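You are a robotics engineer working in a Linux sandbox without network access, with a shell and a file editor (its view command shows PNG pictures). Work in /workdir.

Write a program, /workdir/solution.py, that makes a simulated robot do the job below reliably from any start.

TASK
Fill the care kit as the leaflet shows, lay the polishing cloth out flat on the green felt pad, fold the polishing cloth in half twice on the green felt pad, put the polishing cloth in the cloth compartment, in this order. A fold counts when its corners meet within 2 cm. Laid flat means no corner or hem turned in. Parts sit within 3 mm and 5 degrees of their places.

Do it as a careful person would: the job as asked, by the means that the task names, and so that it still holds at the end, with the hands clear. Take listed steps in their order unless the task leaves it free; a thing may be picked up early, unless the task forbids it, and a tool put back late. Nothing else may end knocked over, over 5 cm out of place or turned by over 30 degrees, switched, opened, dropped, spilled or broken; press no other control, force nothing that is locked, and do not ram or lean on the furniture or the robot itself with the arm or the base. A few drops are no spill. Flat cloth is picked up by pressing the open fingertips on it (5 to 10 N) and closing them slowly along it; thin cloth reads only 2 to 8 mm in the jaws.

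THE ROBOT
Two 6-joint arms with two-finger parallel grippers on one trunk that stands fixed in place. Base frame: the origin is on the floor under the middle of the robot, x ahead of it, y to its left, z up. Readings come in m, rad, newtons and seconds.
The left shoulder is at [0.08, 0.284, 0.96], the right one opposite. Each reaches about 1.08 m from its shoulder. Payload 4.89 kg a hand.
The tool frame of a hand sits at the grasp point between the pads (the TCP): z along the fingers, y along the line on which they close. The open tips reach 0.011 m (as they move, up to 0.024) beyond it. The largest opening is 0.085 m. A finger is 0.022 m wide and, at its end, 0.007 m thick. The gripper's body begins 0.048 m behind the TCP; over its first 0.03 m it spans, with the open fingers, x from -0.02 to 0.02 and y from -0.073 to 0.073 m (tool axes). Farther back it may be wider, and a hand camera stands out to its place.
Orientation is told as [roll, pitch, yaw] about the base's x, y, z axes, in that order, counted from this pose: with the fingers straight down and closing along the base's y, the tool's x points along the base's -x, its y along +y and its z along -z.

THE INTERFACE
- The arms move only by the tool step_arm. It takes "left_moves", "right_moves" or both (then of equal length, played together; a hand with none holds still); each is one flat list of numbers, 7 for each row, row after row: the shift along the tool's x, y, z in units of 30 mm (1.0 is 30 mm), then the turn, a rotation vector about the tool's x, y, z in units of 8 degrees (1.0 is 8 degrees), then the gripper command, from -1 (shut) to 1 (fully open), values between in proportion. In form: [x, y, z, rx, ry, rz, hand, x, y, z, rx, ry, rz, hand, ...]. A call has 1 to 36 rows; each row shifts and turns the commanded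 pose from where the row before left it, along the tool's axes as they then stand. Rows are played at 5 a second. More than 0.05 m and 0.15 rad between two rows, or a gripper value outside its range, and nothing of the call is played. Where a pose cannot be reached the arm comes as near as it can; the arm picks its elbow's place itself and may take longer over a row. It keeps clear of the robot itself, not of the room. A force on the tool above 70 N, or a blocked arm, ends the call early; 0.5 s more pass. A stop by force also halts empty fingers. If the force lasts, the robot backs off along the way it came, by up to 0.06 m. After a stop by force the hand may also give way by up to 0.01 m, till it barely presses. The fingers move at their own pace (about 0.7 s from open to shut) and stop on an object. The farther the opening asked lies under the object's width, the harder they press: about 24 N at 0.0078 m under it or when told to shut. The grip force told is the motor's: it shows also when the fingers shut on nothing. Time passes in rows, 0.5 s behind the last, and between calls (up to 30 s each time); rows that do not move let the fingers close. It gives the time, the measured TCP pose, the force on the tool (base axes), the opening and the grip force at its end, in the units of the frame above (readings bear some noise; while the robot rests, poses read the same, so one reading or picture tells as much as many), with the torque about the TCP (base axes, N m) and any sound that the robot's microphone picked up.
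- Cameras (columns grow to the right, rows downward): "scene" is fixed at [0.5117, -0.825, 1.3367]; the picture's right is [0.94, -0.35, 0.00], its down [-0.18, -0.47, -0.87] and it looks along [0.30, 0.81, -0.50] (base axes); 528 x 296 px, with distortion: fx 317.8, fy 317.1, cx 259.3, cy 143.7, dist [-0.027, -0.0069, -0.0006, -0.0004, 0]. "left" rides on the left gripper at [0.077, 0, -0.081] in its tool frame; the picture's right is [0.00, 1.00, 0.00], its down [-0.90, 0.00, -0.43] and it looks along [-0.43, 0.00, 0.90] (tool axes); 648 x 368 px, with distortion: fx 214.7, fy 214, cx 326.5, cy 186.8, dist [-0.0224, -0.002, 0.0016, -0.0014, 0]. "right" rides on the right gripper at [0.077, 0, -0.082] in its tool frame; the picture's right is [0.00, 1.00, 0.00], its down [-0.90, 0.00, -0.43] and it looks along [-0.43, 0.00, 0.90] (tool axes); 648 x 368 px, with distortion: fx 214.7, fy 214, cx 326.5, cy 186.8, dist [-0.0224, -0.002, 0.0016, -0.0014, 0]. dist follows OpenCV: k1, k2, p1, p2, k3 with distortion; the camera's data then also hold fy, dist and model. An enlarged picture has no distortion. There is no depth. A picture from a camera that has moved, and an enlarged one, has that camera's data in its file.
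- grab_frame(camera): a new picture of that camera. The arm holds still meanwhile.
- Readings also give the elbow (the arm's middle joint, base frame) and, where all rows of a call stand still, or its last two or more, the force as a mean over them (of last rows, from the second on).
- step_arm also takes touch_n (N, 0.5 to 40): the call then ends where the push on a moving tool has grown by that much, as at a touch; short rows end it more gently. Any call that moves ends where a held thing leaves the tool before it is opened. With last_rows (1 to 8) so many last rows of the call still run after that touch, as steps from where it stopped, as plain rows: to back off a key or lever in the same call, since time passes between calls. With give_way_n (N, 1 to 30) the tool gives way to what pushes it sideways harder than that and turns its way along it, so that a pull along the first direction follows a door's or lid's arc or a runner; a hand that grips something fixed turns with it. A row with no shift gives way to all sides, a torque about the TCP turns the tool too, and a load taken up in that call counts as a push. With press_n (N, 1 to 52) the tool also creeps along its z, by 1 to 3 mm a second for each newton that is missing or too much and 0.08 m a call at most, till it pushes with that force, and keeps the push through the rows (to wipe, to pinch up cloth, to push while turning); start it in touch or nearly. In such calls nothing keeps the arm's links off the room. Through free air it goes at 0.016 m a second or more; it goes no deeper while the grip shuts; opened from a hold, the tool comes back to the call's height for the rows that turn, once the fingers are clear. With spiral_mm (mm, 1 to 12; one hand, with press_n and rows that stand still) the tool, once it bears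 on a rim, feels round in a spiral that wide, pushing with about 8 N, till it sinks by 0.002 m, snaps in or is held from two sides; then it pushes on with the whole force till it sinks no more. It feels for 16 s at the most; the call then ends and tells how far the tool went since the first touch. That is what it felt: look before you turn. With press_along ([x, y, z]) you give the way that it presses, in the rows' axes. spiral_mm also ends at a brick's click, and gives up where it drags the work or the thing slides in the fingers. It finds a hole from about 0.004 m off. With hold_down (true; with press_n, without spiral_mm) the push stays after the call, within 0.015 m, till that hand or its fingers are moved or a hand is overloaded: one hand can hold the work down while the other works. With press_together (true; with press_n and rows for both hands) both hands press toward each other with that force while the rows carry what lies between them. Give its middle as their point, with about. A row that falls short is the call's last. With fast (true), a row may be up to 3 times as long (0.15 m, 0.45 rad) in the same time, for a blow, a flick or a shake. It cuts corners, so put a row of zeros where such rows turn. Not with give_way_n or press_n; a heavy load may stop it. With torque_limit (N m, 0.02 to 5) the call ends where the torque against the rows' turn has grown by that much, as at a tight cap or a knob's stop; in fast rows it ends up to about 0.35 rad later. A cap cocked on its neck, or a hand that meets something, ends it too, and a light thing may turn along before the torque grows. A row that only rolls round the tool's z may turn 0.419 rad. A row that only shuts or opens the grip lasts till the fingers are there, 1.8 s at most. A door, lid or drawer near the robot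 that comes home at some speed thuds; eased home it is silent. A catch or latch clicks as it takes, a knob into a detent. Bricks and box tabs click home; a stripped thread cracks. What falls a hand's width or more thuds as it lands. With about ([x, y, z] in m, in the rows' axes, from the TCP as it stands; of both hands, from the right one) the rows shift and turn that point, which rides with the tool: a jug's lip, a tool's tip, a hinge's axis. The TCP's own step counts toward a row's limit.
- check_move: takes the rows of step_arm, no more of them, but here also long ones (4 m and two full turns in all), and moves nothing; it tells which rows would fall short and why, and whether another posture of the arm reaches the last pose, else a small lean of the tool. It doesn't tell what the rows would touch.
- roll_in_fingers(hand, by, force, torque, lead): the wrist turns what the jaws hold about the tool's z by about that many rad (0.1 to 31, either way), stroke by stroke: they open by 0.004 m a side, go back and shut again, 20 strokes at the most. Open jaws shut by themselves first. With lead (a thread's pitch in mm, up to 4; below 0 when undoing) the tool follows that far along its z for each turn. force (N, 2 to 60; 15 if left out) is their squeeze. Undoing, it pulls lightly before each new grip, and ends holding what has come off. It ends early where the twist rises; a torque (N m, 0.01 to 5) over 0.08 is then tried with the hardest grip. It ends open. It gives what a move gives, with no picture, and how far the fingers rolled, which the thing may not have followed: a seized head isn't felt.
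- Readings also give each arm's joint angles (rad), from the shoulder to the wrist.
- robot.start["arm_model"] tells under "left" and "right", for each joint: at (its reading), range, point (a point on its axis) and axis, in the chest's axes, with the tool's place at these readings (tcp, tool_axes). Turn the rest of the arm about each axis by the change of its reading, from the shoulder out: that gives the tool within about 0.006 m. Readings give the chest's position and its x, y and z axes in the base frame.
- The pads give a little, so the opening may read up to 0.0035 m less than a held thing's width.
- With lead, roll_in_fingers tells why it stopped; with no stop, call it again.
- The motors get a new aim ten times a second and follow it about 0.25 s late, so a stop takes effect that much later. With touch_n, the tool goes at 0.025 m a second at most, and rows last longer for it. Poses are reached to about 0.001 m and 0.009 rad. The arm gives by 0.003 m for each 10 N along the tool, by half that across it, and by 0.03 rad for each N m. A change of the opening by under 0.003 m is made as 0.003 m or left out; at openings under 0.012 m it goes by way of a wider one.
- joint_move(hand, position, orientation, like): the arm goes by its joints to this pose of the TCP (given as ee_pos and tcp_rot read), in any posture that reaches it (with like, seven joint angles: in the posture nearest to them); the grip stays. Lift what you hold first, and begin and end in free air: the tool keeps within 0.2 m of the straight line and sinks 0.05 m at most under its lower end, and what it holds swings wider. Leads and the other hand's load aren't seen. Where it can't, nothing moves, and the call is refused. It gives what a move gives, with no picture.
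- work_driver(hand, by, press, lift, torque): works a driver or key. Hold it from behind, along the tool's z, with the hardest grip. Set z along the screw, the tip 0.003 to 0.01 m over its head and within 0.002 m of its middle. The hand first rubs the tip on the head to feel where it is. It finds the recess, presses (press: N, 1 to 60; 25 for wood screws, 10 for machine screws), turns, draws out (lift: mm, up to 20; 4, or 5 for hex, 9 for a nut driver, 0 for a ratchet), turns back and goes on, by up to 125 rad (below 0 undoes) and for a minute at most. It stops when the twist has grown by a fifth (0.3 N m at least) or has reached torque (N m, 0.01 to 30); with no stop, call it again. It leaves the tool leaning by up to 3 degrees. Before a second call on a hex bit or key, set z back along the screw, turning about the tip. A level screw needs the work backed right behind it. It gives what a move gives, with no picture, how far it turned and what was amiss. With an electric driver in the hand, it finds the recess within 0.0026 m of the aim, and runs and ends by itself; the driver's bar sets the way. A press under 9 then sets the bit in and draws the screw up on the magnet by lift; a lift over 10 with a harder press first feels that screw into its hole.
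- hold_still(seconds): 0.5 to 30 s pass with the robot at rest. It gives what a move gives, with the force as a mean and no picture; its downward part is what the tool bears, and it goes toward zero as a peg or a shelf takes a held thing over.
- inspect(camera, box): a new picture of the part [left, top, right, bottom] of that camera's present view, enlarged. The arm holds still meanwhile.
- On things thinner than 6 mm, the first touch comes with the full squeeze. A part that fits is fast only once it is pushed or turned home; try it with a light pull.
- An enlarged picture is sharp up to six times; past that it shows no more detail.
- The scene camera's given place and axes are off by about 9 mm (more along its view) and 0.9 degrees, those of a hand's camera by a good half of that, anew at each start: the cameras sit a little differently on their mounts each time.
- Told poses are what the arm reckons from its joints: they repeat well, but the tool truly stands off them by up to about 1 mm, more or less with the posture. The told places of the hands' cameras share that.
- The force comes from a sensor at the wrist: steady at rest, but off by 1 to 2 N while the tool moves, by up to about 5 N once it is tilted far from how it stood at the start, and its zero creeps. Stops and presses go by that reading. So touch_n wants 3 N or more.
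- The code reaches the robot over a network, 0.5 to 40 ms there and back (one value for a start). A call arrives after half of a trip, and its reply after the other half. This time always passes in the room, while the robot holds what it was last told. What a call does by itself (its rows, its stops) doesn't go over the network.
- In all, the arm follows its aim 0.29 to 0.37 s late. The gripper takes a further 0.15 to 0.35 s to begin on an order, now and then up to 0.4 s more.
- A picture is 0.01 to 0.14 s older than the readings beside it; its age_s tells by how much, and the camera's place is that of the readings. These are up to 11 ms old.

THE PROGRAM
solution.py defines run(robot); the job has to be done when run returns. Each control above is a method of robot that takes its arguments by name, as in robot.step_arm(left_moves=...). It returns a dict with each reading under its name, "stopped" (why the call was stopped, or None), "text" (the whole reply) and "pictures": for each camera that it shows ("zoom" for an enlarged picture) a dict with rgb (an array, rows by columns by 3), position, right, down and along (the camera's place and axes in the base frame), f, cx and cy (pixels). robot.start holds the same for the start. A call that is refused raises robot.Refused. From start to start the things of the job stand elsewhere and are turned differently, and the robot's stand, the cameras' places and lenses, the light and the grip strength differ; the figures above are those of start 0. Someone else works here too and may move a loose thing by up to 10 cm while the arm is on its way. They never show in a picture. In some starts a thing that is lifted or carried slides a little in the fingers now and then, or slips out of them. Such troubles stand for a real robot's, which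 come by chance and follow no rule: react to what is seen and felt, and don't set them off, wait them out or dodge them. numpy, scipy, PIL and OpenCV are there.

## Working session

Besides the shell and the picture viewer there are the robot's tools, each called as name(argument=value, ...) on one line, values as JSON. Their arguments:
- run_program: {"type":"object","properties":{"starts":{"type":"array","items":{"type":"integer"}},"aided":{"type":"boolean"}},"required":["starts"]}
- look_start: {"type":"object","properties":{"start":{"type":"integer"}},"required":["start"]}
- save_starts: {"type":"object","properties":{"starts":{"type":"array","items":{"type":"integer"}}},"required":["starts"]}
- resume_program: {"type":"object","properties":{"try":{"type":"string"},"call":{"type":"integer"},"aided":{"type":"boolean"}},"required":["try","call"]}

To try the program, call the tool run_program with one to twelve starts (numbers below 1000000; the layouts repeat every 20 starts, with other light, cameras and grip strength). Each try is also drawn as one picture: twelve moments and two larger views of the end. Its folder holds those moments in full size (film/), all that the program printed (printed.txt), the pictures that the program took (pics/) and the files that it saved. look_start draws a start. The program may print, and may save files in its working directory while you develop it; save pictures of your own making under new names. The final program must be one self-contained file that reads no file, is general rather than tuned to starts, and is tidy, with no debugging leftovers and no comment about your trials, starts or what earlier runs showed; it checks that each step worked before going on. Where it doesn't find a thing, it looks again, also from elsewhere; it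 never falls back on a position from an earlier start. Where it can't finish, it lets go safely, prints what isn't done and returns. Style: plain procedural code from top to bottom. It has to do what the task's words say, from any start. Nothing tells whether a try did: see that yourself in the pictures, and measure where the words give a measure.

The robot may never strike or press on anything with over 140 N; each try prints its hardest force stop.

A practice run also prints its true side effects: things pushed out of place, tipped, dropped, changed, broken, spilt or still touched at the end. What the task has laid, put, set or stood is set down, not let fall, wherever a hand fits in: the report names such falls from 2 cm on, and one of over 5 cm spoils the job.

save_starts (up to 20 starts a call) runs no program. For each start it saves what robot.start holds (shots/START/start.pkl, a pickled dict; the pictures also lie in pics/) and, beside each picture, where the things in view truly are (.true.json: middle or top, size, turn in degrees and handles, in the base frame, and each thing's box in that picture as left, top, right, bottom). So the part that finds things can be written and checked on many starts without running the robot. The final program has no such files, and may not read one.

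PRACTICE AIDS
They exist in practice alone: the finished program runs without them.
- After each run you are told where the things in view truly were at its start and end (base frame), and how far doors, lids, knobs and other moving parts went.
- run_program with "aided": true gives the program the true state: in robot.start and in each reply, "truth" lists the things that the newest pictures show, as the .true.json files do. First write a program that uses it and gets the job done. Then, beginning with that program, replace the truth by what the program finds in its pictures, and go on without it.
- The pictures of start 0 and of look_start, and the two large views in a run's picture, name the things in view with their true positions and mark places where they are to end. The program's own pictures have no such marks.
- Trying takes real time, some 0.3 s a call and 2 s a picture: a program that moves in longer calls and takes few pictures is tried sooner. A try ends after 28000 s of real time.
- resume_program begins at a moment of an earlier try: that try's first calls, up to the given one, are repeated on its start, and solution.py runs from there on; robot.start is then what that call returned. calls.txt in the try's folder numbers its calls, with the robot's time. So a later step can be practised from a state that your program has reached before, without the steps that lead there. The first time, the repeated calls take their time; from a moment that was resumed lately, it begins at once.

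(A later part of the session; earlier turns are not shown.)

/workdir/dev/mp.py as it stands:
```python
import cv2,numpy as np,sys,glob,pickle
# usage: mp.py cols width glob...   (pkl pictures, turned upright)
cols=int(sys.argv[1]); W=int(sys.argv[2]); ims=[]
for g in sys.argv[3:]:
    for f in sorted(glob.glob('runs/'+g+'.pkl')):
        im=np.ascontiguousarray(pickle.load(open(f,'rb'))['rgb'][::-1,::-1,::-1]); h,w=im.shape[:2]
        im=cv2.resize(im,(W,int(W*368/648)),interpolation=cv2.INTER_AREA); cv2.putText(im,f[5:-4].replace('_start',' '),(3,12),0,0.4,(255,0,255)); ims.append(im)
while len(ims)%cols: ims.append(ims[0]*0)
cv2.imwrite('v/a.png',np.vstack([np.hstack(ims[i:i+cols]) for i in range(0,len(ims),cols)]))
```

```bash
cd /workdir; cut -c1-250 runs/035_start40/log.txt; python3 dev/mp.py 4 350 '035_start40/0*'
```

```text
#1 t=180.2 spread_cloth/park r q=[0.6438, -0.2855, 0.9909, 0.005, 0.003, 0.002] F=[0.6, -0.6, -0.4] w=0.0237  
#2 t=182.5 spread_cloth/sight_cloth l q=[0.7933, 0.4969, 1.0103, 0.004, 0.0, -0.003] F=[0.5, -0.6, -0.6] w=0.0  
#3 PIC 001_wrapped left
   cloth ([[0.846, 0.575, 0.741], [0.845, 0.498, 0.75], [1.034, 0.529, 0.741], [0.968, 0.628, 0.742]], 0.802, 0.3)
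#4 t=185.0 grasp_tip/look_down l q=[0.91, 0.5285, 0.8812, 0.004, 0.003, 0.003] F=[0.0, 0.3, -0.8] w=0.0  
#5 PIC 002_wrapped left
   cloth ([[0.846, 0.575, 0.741], [0.845, 0.498, 0.75], [1.034, 0.529, 0.741], [0.968, 0.628, 0.742]], 0.802, 0.3)
#6 t=188.5 spread_cloth/grasp_tip l q=[0.8301, 0.4776, 0.7537, 0.8753, 0.4242, 0.5056] F=[0.3, -0.9, -1.1] w=0.0282  
#7 t=190.1 spread_cloth/grasp_tip l q=[0.8567, 0.5089, 0.749, 0.8767, 0.4241, 0.5122] F=[0.1, -0.5, -1.3] w=0.0282  
#8 t=191.7 grasp_tip/set_grip l q=[0.8568, 0.5088, 0.7491, 0.8767, 0.4241, 0.5122] F=[0.2, -0.8, -1.1] w=0.0016  
#9 t=199.6 spread_cloth/draw_over_edge l q=[0.5255, 0.0643, 0.9047, -1.068, -0.2406, 0.4451] F=[0.5, 0.6, 0.2] w=0.0016  
#10 t=201.6 spread_cloth/draw_over_edge l q=[0.6149, 0.0654, 0.7707, -1.0675, -0.2424, 0.4441] F=[0.4, 0.5, 0.4] w=0.0016  
#11 SPY hang ([[0.586, 0.026, 0.505], [0.613, 0.069, 0.788], [0.618, 0.093, 0.536], [0.655, -0.006, 0.394]], 0.788, 0.16)
#12 t=204.4 spread_cloth/draw_over_edge l q=[0.7999, 0.0661, 0.7615, -1.3331, -0.1268, 0.3912] F=[-25.6, 4.4, -2.3] w=0.0016  
#13 SPY half ([[0.615, 0.038, 0.665], [0.799, 0.071, 0.778], [0.645, 0.153, 0.685], [0.601, -0.044, 0.546]], 0.778, 0.26)
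#14 t=205.8 spread_cloth/draw_over_edge l q=[0.8127, 0.089, 0.7552, -1.2986, -0.1604, 0.3407] F=[-12.6, 0.5, -0.7] w=0.0013 stopped in row 4 (left hand): the force on the tool passed its limit at 80 N (the readings ['stops so far: 1, the hardest at 8
#15 t=208.0 spread_cloth r q=[0.735, -0.0468, 0.9842, 0.0047, 0.0868, 0.0613] F=[-0.5, -0.2, -0.6] w=0.0  ['right hand out of reach, approached as far as the arm can: row 6 (row 6: the arm would meet the other arm; short by 0.03 m and 0.017 rad)', 's
#16 PIC 005_wrapped right
   cloth ([[0.618, 0.04, 0.676], [0.813, 0.087, 0.764], [0.637, 0.159, 0.698], [0.606, -0.039, 0.553]], 0.769, 0.28)
   wings [0.192, 0.129, 0.024, 0.533]
#17 t=210.9 spread_cloth/park r q=[0.6445, -0.2835, 0.9847, 0.0041, 0.0159, 0.0161] F=[0.1, -0.3, -0.4] w=0.0  ['stops so far: 1, the hardest at 80 N']
#18 t=218.9 spread_cloth/draw_over_edge l q=[0.5236, 0.064, 1.0897, 2.0702, 0.257, -0.4408] F=[-0.2, -1.5, -1.9] w=0.0013  ['stops so far: 1, the hardest at 80 N']
#19 t=222.3 spread_cloth/draw_over_edge l q=[0.6192, 0.0642, 0.7683, 2.0766, 0.2573, -0.4382] F=[-0.6, -1.4, -0.6] w=0.0013  ['stops so far: 1, the hardest at 80 N']
#20 SPY hang ([[0.64, 0.092, 0.49], [0.617, 0.067, 0.777], [0.633, 0.068, 0.502], [0.558, 0.061, 0.365]], 0.777, 0.15)
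#21 t=228.3 spread_cloth/draw_over_edge l q=[0.8082, 0.065, 0.7657, 0.2497, -0.3507, -0.1141] F=[-1.0, 0.8, 0.0] w=0.0013  ['stops so far: 1, the hardest at 80 N']
#22 SPY half ([[0.642, -0.105, 0.701], [0.81, 0.066, 0.774], [0.64, 0.142, 0.667], [0.618, 0.092, 0.525]], 0.774, 0.37)
#23 t=234.6 spread_cloth/draw_over_edge l q=[0.9661, 0.3538, 0.7642, -0.7865, 0.0234, 0.0502] F=[0.0, -0.7, 0.2] w=0.0013  ['stops so far: 1, the hardest at 80 N']
#24 t=237.9 spread_cloth r q=[0.7963, 0.1148, 0.9798, 0.0073, 0.1475, 0.0994] F=[0.0, -0.6, -0.2] w=0.0  ['stops so far: 1, the hardest at 80 N']
#25 PIC 008_wrapped right
   cloth ([[0.933, 0.09, 0.744], [0.964, 0.353, 0.772], [0.791, 0.234, 0.744], [0.656, 0.155, 0.746]], 0.78, 0.75)
   wings [0.368, 0.11, 0.202, 0.58]
#26 t=241.4 spread_cloth/park r q=[0.6432, -0.2841, 0.9884, -0.0, -0.002, 0.005] F=[0.0, -0.2, 0.0] w=0.0  ['stops so far: 1, the hardest at 80 N']
#27 t=249.3 spread_cloth/draw_over_edge l q=[0.5245, 0.0656, 0.8773, 1.0845, -0.2335, -0.4455] F=[-0.3, -0.3, -0.3] w=0.0013  ['stops so far: 1, the hardest at 80 N']
#28 t=251.1 spread_cloth/draw_over_edge l q=[0.614, 0.0655, 0.7707, 1.084, -0.2353, -0.4446] F=[-0.7, -0.8, -0.3] w=0.0013  ['stops so far: 1, the hardest at 80 N']
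#29 SPY hang ([[0.589, 0.092, 0.488], [0.616, 0.069, 0.779], [0.661, 0.111, 0.507], [0.668, 0.075, 0.367]], 0.779, 0.15)
#30 t=255.9 spread_cloth/draw_over_edge l q=[0.8089, 0.066, 0.7658, -0.2373, -0.2772, 0.041] F=[-0.5, 0.4, -0.1] w=0.0013  ['stops so far: 1, the hardest at 80 N']
#31 SPY half ([[0.601, -0.065, 0.695], [0.811, 0.066, 0.774], [0.641, 0.267, 0.742], [0.606, 0.094, 0.532]], 0.774, 0.44)
#32 t=261.4 spread_cloth/draw_over_edge l q=[0.9654, 0.3534, 0.766, -0.7845, 0.0247, 0.0516] F=[0.3, -0.7, -0.9] w=0.0013  ['stops so far: 1, the hardest at 80 N']
#33 t=264.2 spread_cloth r q=[0.7976, 0.1155, 0.9804, 0.0027, 0.147, 0.1046] F=[0.5, -0.2, -0.3] w=0.0  ['stops so far: 1, the hardest at 80 N']
#34 PIC 011_wrapped right
   cloth ([[0.952, 0.086, 0.745], [0.966, 0.353, 0.774], [0.731, 0.399, 0.744], [0.673, 0.124, 0.746]], 0.774, 0.89)
   wings [0.372, 0.181, 0.203, 0.665]
#35 t=267.8 spread_cloth/park r q=[0.6445, -0.2841, 0.9901, 0.0, -0.002, -0.004] F=[0.2, -0.2, -0.4] w=0.0  ['stops so far: 1, the hardest at 80 N']
#36 t=268.8 spread_cloth l q=[0.9658, 0.3541, 0.7564, -0.7845, 0.0282, 0.0538] F=[-1.9, 0.3, 4.4] w=0.0013  ['stops so far: 1, the hardest at 80 N']
#37 t=271.0 let_go/set_grip l q=[0.9658, 0.3542, 0.7563, -0.7845, 0.0261, 0.0531] F=[-0.2, -0.5, -0.2] w=0.0304  ['stops so far: 1, the hardest at 80 N']
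#38 t=272.4 spread_cloth/let_go l q=[0.9657, 0.3527, 0.8478, -0.7845, 0.0261, 0.0531] F=[0.1, -0.4, -1.2] w=0.0301  ['stops so far: 1, the hardest at 80 N']
#39 t=274.4 spread_cloth/look_down l q=[0.8148, 0.2159, 0.9809, -0.004, 0.0, 0.002] F=[0.1, -0.8, -1.0] w=0.0  ['stops so far: 1, the hardest at 80 N']
#40 PIC 012_wrapped left
   cloth ([[0.953, 0.088, 0.744], [1.006, 0.366, 0.761], [0.733, 0.402, 0.744], [0.675, 0.126, 0.746]], 0.761, 0.91)
```

View /workdir/v/a.png

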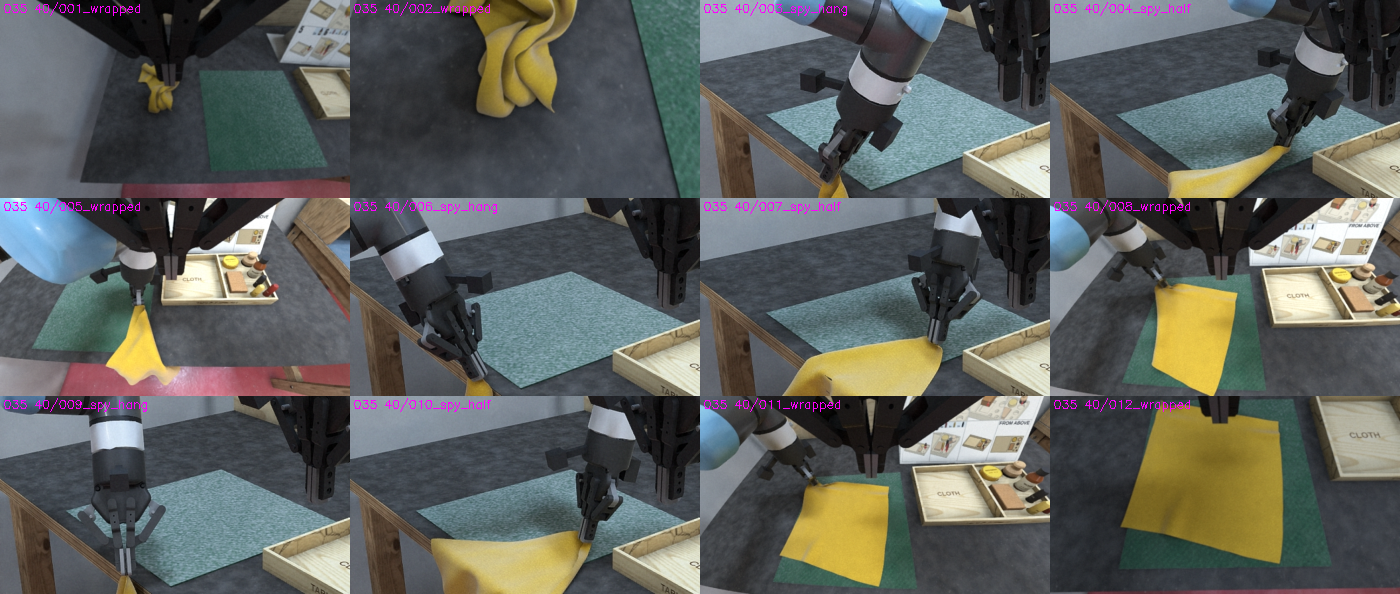

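```bash
cd /workdir && ls runs/035_start40/film; python3 -c "
import cv2
im=cv2.imread('runs/035_start40/film.png'); print(im.shape); cv2.imwrite('v/a.png',im[600:])"; grep -h "h0\|h1" runs/018_start*/printed.txt | cut -c1-160
```

```text
00_0s.png
01_18s.png
02_36s.png
03_52s.png
04_69s.png
05_86s.png
06_113s.png
07_136s.png
08_160s.png
09_190s.png
10_235s.png
11_274s.png
(1000, 1280, 3)
    h0 [[0.562, 0.28, 0.492], [0.566, 0.226, 0.776], [0.555, 0.23, 0.508], [0.625, 0.199, 0.38]] 0.776 0.15
    h1 [[0.659, 0.402, 0.741], [0.855, 0.228, 0.771], [0.675, 0.021, 0.744], [0.57, 0.201, 0.62]] 0.774 0.77
    h0 [[0.525, 0.172, 0.5], [0.565, 0.175, 0.784], [0.571, 0.174, 0.521], [0.585, 0.103, 0.389]] 0.784 0.17
    h1 [[0.673, 0.356, 0.743], [0.855, 0.182, 0.778], [0.611, 0.116, 0.744], [0.57, 0.157, 0.622]] 0.781 0.65
    h0 [[0.538, 0.2, 0.492], [0.565, 0.228, 0.777], [0.583, 0.212, 0.534], [0.516, 0.162, 0.394]] 0.781 0.15
    h1 [[0.612, 0.332, 0.744], [0.854, 0.229, 0.772], [0.656, 0.362, 0.741], [0.545, 0.126, 0.658]] 0.777 0.46
    h0 [[0.505, 0.121, 0.5], [0.566, 0.131, 0.781], [0.564, 0.125, 0.528], [0.606, 0.047, 0.395]] 0.782 0.17
    h1 [[0.665, 0.309, 0.744], [0.855, 0.131, 0.775], [0.673, -0.078, 0.744], [0.58, 0.116, 0.62]] 0.776 0.79
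```

View /workdir/v/a.png

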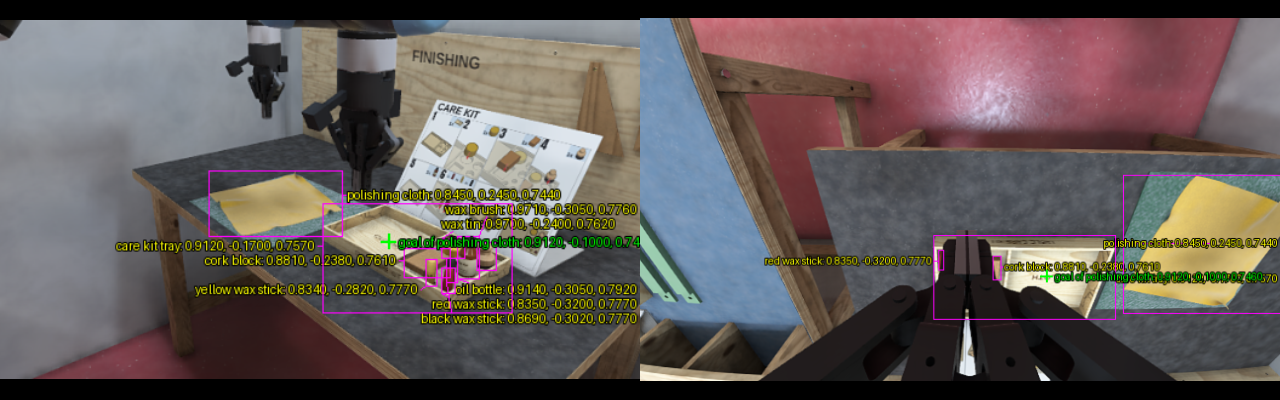

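```bash
cd /workdir && ls && ls dev runs && wc -l src/* && cat src/00_head.py src/10_motion.py
```

```text
__pycache__
dev
mk.sh
mont.py
pics
runs
shots
solution.py
src
stack.py
start0
tab.py
v
dev:
base.py
d1.py
dbg.py
e1.py
e10.py
e11.py
e12.py
e13.py
e14.py
e15.py
e16.py
e17.py
e18.py
e19.py
e2.py
e20.py
e21.py
e22.py
e23.py
e3.py
e4.py
e5.py
e6.py
e7.py
e8.py
e9.py
kin.py
m1.py
m4.py
mm.py
mp.py
off.py
r_kit.py
r_spread.py
st.py
t1.py
t10.py
t11.py
t2.py
t3.py
t4.py
t5.py
t6.py
t7.py
t7b.py
t8.py
t9.py
vis.py

runs:
002_start1
003_start0
004_start0
004_start1
004_start2
004_start3
005_start3
006_start3
007_start3
008_start1
008_start4
008_start6
008_start9
009_start3
009_start4
009_start6
009_start9
010_start3
011_start3
012_start3
013_start3
014_start3
014_start4
014_start6
014_start9
015_start3
015_start4
015_start6
015_start9
016_start3
016_start6
017_start3
017_start4
017_start6
017_start9
018_start3
018_start4
018_start6
018_start9
019_start9
020_start9
021_start9
022_start9
023_start9
024_start9
025_start9
026_start9
027_start9
028_start9
029_start9
030_start9
031_start9
032_start20
032_start21
033_start24
033_start25
033_start26
033_start27
033_start28
033_start29
033_start30
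033_start31
033_start32
033_start33
034_start40
034_start51
035_start40
   47 src/00_head.py
  148 src/10_motion.py
  263 src/20_vision.py
  210 src/30_find.py
   97 src/35_survey.py
  196 src/40_kit.py
  130 src/50_spread.py
 1091 total
"""Fill the care kit, lay the polishing cloth flat, fold it twice and put it in its compartment."""
import cv2
import numpy as np
from scipy import ndimage
from scipy.spatial import ConvexHull
from scipy.spatial.transform import Rotation

HANDS = ("left", "right")
UP = np.array([0.0, 0.0, 1.0])
QUARTER = np.pi / 2

# What the robot knows at the moment: last readings, grip commands, camera corrections, things found.
S = {}


def vec(*values):
    return np.array(values, float)


def unit(v):
    return v / (np.linalg.norm(v) + 1e-12)


def heading(angle):
    return vec(np.cos(angle), np.sin(angle), 0)


def bearing(v):
    return float(np.arctan2(v[1], v[0]))


def wrap(angle, period=2 * np.pi):
    return (angle + period / 2) % period - period / 2


def turn(angle):
    return Rotation.from_rotvec([0, 0, angle]).as_matrix()


def at_height(p, z):
    return vec(p[0], p[1], z)


def apart(a, b):
    return float(np.hypot(a[0] - b[0], a[1] - b[1]))


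# ---------------------------------------------------------------- moving the arms
#
# A pose is [x, y, z, yaw, lean x, lean y]: the place of the shut fingertips, the turn of the hand
# about its fingers, and the way in which the fingers are tipped from straight down (rad).

FINGERS_DOWN = np.diag([-1.0, 1.0, -1.0])
TIP = 0.023
WIDEST = 0.085
LONGEST_STRETCH = 0.80


def pose(tip, yaw=0.0, lean=(0.0, 0.0)):
    return vec(tip[0], tip[1], tip[2], yaw, lean[0], lean[1])


def shifted(q, by):
    return q + np.r_[by, 0, 0, 0]


def tool_axes(q):
    return Rotation.from_rotvec([q[5], -q[4], 0]).as_matrix() @ turn(q[3]) @ FINGERS_DOWN


def tip_shortfall(width):
    """How far open fingertips stay behind the place of shut ones."""
    return 0.013 * (width / WIDEST) ** 2.7


def finger_boxes(width):
    """One finger and its half of the gripper's body, as boxes in the tool's axes, from the shut tip."""
    end, half = -tip_shortfall(width), width / 2
    return [((-0.011, half, end - 0.012), (0.011, half + 0.008, end)),
            ((-0.011, half, end - 0.039), (0.011, half + 0.013, end - 0.012)),
            ((-0.014, half, end - 0.057), (0.014, half + 0.027, end - 0.036)),
            ((-0.020, 0.4 * half + 0.003, -0.087), (0.020, 0.5 * half + 0.053, end - 0.058)),
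            ((-0.020, 0.0, -0.100), (0.020, 0.047, -0.071))]


def here(hand):
    axes = Rotation.from_euler("xyz", S["now"][hand + "_tcp_rot"]).as_matrix() @ FINGERS_DOWN
    tip = vec(*S["now"][hand + "_ee_pos"]) + TIP * axes[:, 2]
    lean = unit(axes[:2, 2]) * np.arccos(np.clip(-axes[2, 2], -1, 1))
    yaw = bearing((tool_axes(pose(tip, 0, lean)) @ FINGERS_DOWN).T @ -axes[:, 0])
    outward = arm_plane(hand, tip - 0.265 * axes[:, 2])
    return pose(tip, outward + wrap(yaw - outward), lean)


def opening(hand):
    return S["now"][hand + "_width"]


def arm_plane(hand, wrist):
    """Bearing of the plane in which the arm bends when its wrist is at this point."""
    out = wrist - S["base"][hand]
    side = 0.134 if hand == "left" else -0.134
    return bearing(out) + np.arcsin(np.clip(side / np.hypot(out[0], out[1]), -1, 1))


def stretch(hand, q):
    """Distance that upper arm and forearm have to span for a pose."""
    along = tool_axes(q)[:, 2]
    wrist = q[:3] - 0.265 * along
    across = heading(arm_plane(hand, wrist) + QUARTER)
    span = wrist - 0.1 * unit(np.cross(along, across)) - S["base"][hand]
    return np.linalg.norm(span - across * (span @ across))


def reachable(hand, tip, yaw=0.0, lean=(0.0, 0.0)):
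    """The pose, with the fingers tipped outward no more than the arm's reach demands."""
    outward = unit((tip - S["base"][hand])[:2])
    for extra in np.arange(0, 1.0, 0.02):
        q = pose(tip, yaw, np.add(lean, extra * outward))
        if stretch(hand, q) < LONGEST_STRETCH:
            break
    return q


def rows_between(a, b, count, width):
    rows = []
    points = [a + (b - a) * k / count for k in range(count + 1)]
    for p, q in zip(points, points[1:]):
        was, will = tool_axes(p), tool_axes(q)
        shift = was.T @ (q[:3] - TIP * will[:, 2] - p[:3] + TIP * was[:, 2])
        spin = Rotation.from_matrix(was.T @ will).as_rotvec()
        grip = np.clip(2 * width / WIDEST - 1, -1, 1)
        rows.append([float(v) for v in (*shift / 0.03, *spin / np.radians(8), grip)])
    return rows


def follow(ways, step=0.04, widths=None, **options):
    """Play poses for one hand or, in step, for both. Returns whether the last ones were reached."""
    rows = {hand: [] for hand in ways}
    last = {hand: here(hand) for hand in ways}
    for k in range(len(next(iter(ways.values())))):
        count = 1
        for hand, way in ways.items():
            change = way[k] - last[hand]
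            turning = abs(change[3]) + np.linalg.norm(change[4:])
            count = max(count, np.ceil(np.linalg.norm(change[:3]) / step), np.ceil(turning / 0.14))
        for hand, way in ways.items():
            if widths is not None:
                S["grip"][hand] = widths[k]
            rows[hand] += rows_between(last[hand], way[k], int(count), S["grip"][hand])
            last[hand] = way[k]
    for first in range(0, len(next(iter(rows.values()))), 36):
        moves = {hand + "_moves": sum(rows[hand][first:first + 36], []) for hand in ways}
        S["now"] = S["robot"].step_arm(**moves, **options)
        if S["now"]["stopped"] or "reach" in S["now"]["text"] or "would meet" in S["now"]["text"]:
            break
    return not S["now"]["stopped"] and all(
        np.linalg.norm(here(hand)[:3] - last[hand][:3]) < 0.012 for hand in ways)


def move(hand, *way, step=0.04, width=None, **options):
    if width is not None:
        S["grip"][hand] = width
    return follow({hand: way}, step, **options)


def settle(hand, q):
    """Take out what the arm still lags behind a pose."""
    if np.linalg.norm(here(hand)[:3] - q[:3]) > 0.0014:
        move(hand, q)


def set_grip(hands, width):
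    follow({hand: [here(hand)] * 2 for hand in hands}, widths=[width] * 2)


def touched():
    return "as was asked" in (S["now"]["stopped"] or "")


def begin(robot):
    start = robot.start
    chest = vec(*start["chest position"])
    S.clear()
    S.update(robot=robot, now=start, grey={}, mount={}, grip={}, base={}, camera={})
    for hand in HANDS:
        S["mount"][hand] = np.zeros(6)
        S["grip"][hand] = opening(hand)
        S["base"][hand] = chest + start["arm_model"][hand]["point"][0]
        q, pic = here(hand), start["pictures"][hand]
        view = np.column_stack([pic["right"], pic["down"], pic["along"]])
        lens = {key: pic[key] for key in ("f", "fy", "cx", "cy", "dist") if key in pic}
        S["camera"][hand] = (tool_axes(q).T @ (pic["position"] - q[:3]), tool_axes(q).T @ view, lens, pic["rgb"].shape)
```

```bash
cd /workdir && cat src/20_vision.py
```

```text
# ---------------------------------------------------------------- pictures and geometry

# How far a hand camera may sit off its told place (m) and axes (rad).
MOUNT_SPREAD = vec(0.003, 0.003, 0.008, 0.006, 0.006, 0.006)

# Colours as ranges of log(red / green), log(green / blue) and log(brightness), against the table's grey.
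TONES = {
    "felt": ((-2.0, -0.13), (-0.1, 0.6), (-1.0, 2.0)),
    "pine": ((-0.04, 0.22), (0.10, 0.50), (0.45, 3.0)),
    "beech": ((0.06, 0.32), (0.17, 0.48), (0.55, 3.0)),
    "cork": ((0.17, 0.42), (0.27, 0.60), (0.45, 3.0)),
    "yellow": ((-0.10, 0.30), (0.33, 3.0), (0.15, 3.0)),
    "brown": ((0.28, 1.00), (0.33, 2.0), (-0.3, 0.80)),
    "red": ((0.50, 2.00), (-0.02, 0.40), (-0.2, 2.0)),
    "black": ((-0.20, 0.25), (-0.20, 0.28), (-4.0, -0.55)),
    "cloth": ((0.02, 0.45), (0.28, 3.0), (-0.9, 3.0)),
    "table": ((-0.10, 0.12), (-0.10, 0.12), (-0.9, 0.45)),
}


def aimed(pic, mount):
    """The picture with its camera's place and axes corrected by a mount error."""
    axes = np.column_stack([pic["right"], pic["down"], pic["along"]])
    focal = vec(pic["f"], pic.get("fy", pic["f"]))
    return dict(pic, eye=pic["position"] + axes @ mount[:3], focal=focal,
                axes=axes @ Rotation.from_rotvec(mount[3:]).as_matrix())


def distorted(pic, xy):
    k1, k2, p1, p2, k3 = pic.get("dist", (0, 0, 0, 0, 0))
    x, y = xy[..., 0], xy[..., 1]
    r2 = np.minimum(x * x + y * y, 4.0)
    k = 1 + r2 * (k1 + r2 * (k2 + r2 * k3))
    return np.stack([x * k + 2 * p1 * x * y + p2 * (r2 + 2 * x * x),
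                     y * k + 2 * p2 * x * y + p1 * (r2 + 2 * y * y)], -1)


def project(pic, points):
    local = (points - pic["eye"]) @ pic["axes"]
    xy = local[..., :2] / np.maximum(local[..., 2:], 1e-3)
    return distorted(pic, xy) * pic["focal"] + (pic["cx"], pic["cy"])


def rays(pic, pixels):
    seen = (np.asarray(pixels, float) - (pic["cx"], pic["cy"])) / pic["focal"]
    xy = seen
    for _ in range(6):
        xy = xy + seen - distorted(pic, xy)
    return np.concatenate([xy, np.ones_like(xy[..., :1])], -1) @ pic["axes"].T


def on_level(pic, pixels, z):
    """Where the lines of sight through these pixels meet the height z."""
    ray = rays(pic, pixels)
    return pic["eye"] + ray * ((z - pic["eye"][2]) / np.minimum(ray[..., 2], -1e-3))[..., None]


def sample(pic, image, points):
    pixels = project(pic, points).astype(np.float32)
    flat = pixels.reshape(-1, pixels.shape[-2], 2)
    values = cv2.remap(image, flat[..., 0], flat[..., 1], cv2.INTER_LINEAR)
    return values.reshape(pixels.shape[:-1] + image.shape[2:])


def grid(centre, half, z, cell):
    """Points of a level square; rows run along x and columns along y."""
    steps = np.arange(-round(half / cell), round(half / cell) + 1) * cell
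    x, y = np.meshgrid(centre[0] + steps, centre[1] + steps, indexing="ij")
    return np.stack([x, y, np.full_like(x, z)], -1)


def box_corners(low, high):
    return np.array([(x, y, z) for x in (low[0], high[0]) for y in (low[1], high[1]) for z in (low[2], high[2])])


def blot(pic, mask, points):
    pixels = np.clip(project(pic, points), -5000, 5000)
    cv2.fillConvexPoly(mask, cv2.convexHull(np.round(pixels).astype(np.int32)), 0)


def prepared(pic, hand, q, width):
    """A hand camera's picture, with its colours balanced and a mask of what the fingers leave free."""
    pic = aimed(pic, S["mount"][hand])
    free = np.ones(pic["rgb"].shape[:2], np.float32)
    for low, high in finger_boxes(width):
        for side in (1, -1):
            corners = box_corners(np.subtract(low, 0.003), np.add(high, 0.003)) * (1, side, 1)
            blot(pic, free, q[:3] + corners @ tool_axes(q).T)
    colour = cv2.GaussianBlur(pic["rgb"].astype(np.float32), (0, 0), 0.7) + 4
    light = colour.mean(-1)
    dim = (free > 0) & (light > 30) & (light < 140)
    if hand not in S["grey"]:
        plain = dim & (np.ptp(colour, axis=-1) < 0.3 * light) & (colour[..., 1] < 1.12 * colour[..., 0])
        S["grey"][hand] = np.median(colour[plain], 0)
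    relative = np.log(colour / S["grey"][hand])
    tones = np.dstack([relative[..., 0] - relative[..., 1], relative[..., 1] - relative[..., 2], relative.max(-1)])
    plain = dim & (np.abs(tones[..., :2]).max(-1) < 0.08)
    level = np.median(tones[..., 2][plain]) if plain.mean() > 0.03 else 0.0
    tones[..., 2] -= level
    balanced = np.exp(relative - level).astype(np.float32)
    return dict(pic, free=free, tones=tones.astype(np.float32), balanced=balanced, hand=hand)


def likeness(pic, tone):
    """For each pixel, from 0 to 1, how well it has this colour."""
    low, high = np.transpose(TONES[tone])
    inside = np.minimum(pic["tones"] - low, high - pic["tones"]) / (0.06, 0.08, 0.2)
    return np.clip(inside.min(-1) + 0.5, 0, 1).astype(np.float32)


def mix(pic, red, green, blue):
    return pic["balanced"] @ np.float32((red, green, blue))


def look(hand, at=None, size=None):
    """A picture from a hand; with a point and a size (m), an enlarged one of that place."""
    if at is None:
        pic = S["robot"].grab_frame(camera=hand)["pictures"][hand]
    else:
        q = here(hand)
        axes = tool_axes(q)
        eye, view, lens, (rows, columns, _) = S["camera"][hand]
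        camera = dict(lens, position=q[:3] + axes @ eye)
        camera.update(zip(("right", "down", "along"), (axes @ view).T))
        camera = aimed(camera, S["mount"][hand])
        rim = project(camera, at + size / 2 * np.array([heading(a) for a in np.arange(8) * np.pi / 4]))
        low = np.clip(rim.min(0), 0, (columns - 60, rows - 40))
        high = np.clip(rim.max(0), low + (60, 40), (columns, rows))
        pic = S["robot"].inspect(camera=hand, box=[int(v) for v in (*low, *high)])["pictures"]["zoom"]
    return prepared(pic, hand, here(hand), opening(hand))


def plan_view(pics, tone, centre, half, heights, cell, unseen=0.0, strict=False):
    """Map of where a colour stands at these heights; if strict, in every picture that sees the place."""
    least, total, count = 1.0, 0.0, 0
    for pic in pics:
        image = np.dstack([likeness(pic, tone) * pic["free"], pic["free"]])
        layer = np.mean([sample(pic, image, grid(centre, half, z, cell)) for z in heights], 0)
        seen = layer[..., 1] > 0.45
        share = layer[..., 0] / np.maximum(layer[..., 1], 0.85)
        least, total, count = np.minimum(least, np.where(seen, share, 1)), total + seen * share, count + seen
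    mean = total / np.maximum(count, 1)
    return np.where(count > 0, (least + mean) / 2 if strict else mean, unseen)


def best_match(plan, centre, cell, size, yaws, border, allowed=None):
    """Where a disc (size: diameter) or rectangle (size: two sides) stands out best on a map."""
    reach = int((np.linalg.norm(size) / 2 + border) / cell) + 2
    local = grid((0, 0), reach * cell, 0, cell)
    best = (-1.0, None, 0.0)
    for yaw in yaws:
        if np.size(size) == 1:
            beyond = np.linalg.norm(local, axis=-1) - size / 2
        else:
            beyond = (np.abs(local @ turn(yaw))[..., :2] - np.divide(size, 2)).max(-1)
        inside, ring = beyond < 0, (beyond > 0) & (beyond < border)
        kernel = (inside / inside.sum() - ring / ring.sum()).astype(np.float32)
        score = cv2.filter2D(plan.astype(np.float32), -1, kernel, borderType=cv2.BORDER_CONSTANT)
        if allowed is not None:
            score[~allowed] = -1
        index = np.unravel_index(score.argmax(), score.shape)
        if score[index] > best[0]:
            best = (float(score[index]), centre[:2] + (vec(*index) - plan.shape[0] // 2) * cell, yaw)
    return best


def snap(pic, image, points, normals, reach):
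    """Along each normal, the offset at which the image falls most steeply, and by how much."""
    offsets = np.linspace(-reach, reach, 41)
    lines = points[:, None] + offsets[None, :, None] * normals[:, None]
    profile = sample(pic, image, lines)
    pixel = np.linalg.norm(points - pic["eye"], axis=1).mean() / pic["focal"][0]
    slope = -ndimage.gaussian_filter1d(profile, max(1.0, 0.7 * pixel / (reach / 20)), order=1, mode="nearest")
    best = np.clip(slope.argmax(1), 1, 39)
    index = np.arange(len(points))
    before, peak, after = slope[index, best - 1], slope[index, best], slope[index, best + 1]
    fine = np.clip(0.5 * (before - after) / np.minimum(before - 2 * peak + after, -1e-9), -1, 1)
    span = int(np.clip(2.5 * pixel / (reach / 20), 4, 15))
    fall = profile[index, np.maximum(best - span, 0)] - profile[index, np.minimum(best + span, 40)]
    usable = (sample(pic, pic["free"], lines).min(1) > 0.99) & (best > 1) & (best < 39)
    return offsets[best] + fine * reach / 20, np.where(usable, fall, 0.0)


def rectangle_edges(centre, size, z, spacing=0.008, margin=0.004):
    """Points along a level rectangle, with their outward normals."""
    points, normals = [], []
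    for k in range(4):
        out, along = heading(k * QUARTER), heading((k + 1) * QUARTER)
        half = size[(k + 1) % 2] / 2 - margin
        for t in np.linspace(-half, half, int(2 * half / spacing) + 2):
            points.append(at_height(centre, z) + out * size[k % 2] / 2 + along * t)
            normals.append(out)
    return np.array(points), np.array(normals)


def circle_edges(centre, diameter, z, count=24):
    normals = np.array([heading(a) for a in np.arange(count) * 2 * np.pi / count])
    return at_height(centre, z) + normals * diameter / 2, normals


def placed(place, points):
    """Points of a thing that stands at place = [x, y, z, yaw], in the base frame."""
    return place[:3] + points @ turn(place[3]).T


def block_outline(pic, place, size, spacing=0.008):
    """The edges of a block that stand out against the table: its top's far ones and its foot's near ones."""
    points, normals = rectangle_edges((0, 0), size, size[2], spacing)
    facing = ((pic["eye"] - placed(place, points)) * (normals @ turn(place[3]).T)).sum(1) > 0
    points[facing, 2] = 0
    return points, normals


def fit_edges(pics, place, model, reaches, free=(0, 1, 3), calibrate=False):
    """Move a thing's model till its edges lie on those in the pictures.

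    model(pic, place) lists (image, points, normals, least fall) in the thing's own frame. With
    calibrate, the camera's mount error is fitted as well. Returns the place and the share of
    the edge points that were met.
    """
    place, free, hand = np.array(place, float), list(free), pics[0]["hand"]
    mount, met = S["mount"][hand], 0.0
    for reach in reaches:
        found, asked = [], 0
        for pic in pics:
            pic = aimed(pic, mount)
            for image, points, normals, least in model(pic, place):
                world, outward = placed(place, points), normals @ turn(place[3]).T
                offset, fall = snap(pic, image, world, outward, reach)
                good = fall > least
                asked += (sample(pic, pic["free"], world[None])[0] > 0.99).sum()
                pixels = project(pic, world + offset[:, None] * outward)
                found.append((pic, points[good], normals[good], pixels[good]))
        if sum(len(f[1]) for f in found) < 8:
            return place, 0.0

        def misfit(x):
            trial = place.copy()
            trial[free] = x[:len(free)]
            out = []
            for pic, points, normals, pixels in found:
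                world = placed(trial, points)
                seen = on_level(aimed(pic, x[len(free):] if calibrate else mount), pixels, world[:, 2])
                out.append(((seen - world) * (normals @ turn(trial[3]).T)).sum(1))
            return np.concatenate(out)

        x = np.r_[place[free], mount] if calibrate else place[free]
        prior = np.r_[np.zeros(len(free)), 0.0015 / MOUNT_SPREAD][:len(x)]
        error = misfit(x)
        slopes = np.column_stack([(misfit(x + 1e-4 * e) - error) / 1e-4 for e in np.eye(len(x))])
        change = np.zeros(len(x))
        for scale in np.geomspace(reach, max(reach / 8, 0.0005), 8):
            weight = 1 / (1 + ((error + slopes @ change) / scale) ** 2) ** 2
            normal = slopes.T @ (slopes * weight[:, None]) + np.diag(prior ** 2 + 1e-6)
            change = -np.linalg.solve(normal, slopes.T @ (weight * error) + prior ** 2 * x)
        x = x + change
        place[free] = x[:len(free)]
        mount = x[len(free):] if calibrate else mount
        met = (np.abs(misfit(x)) < 0.0012).sum() / max(asked, 1)
    S["mount"][hand] = mount
    return place, met
```

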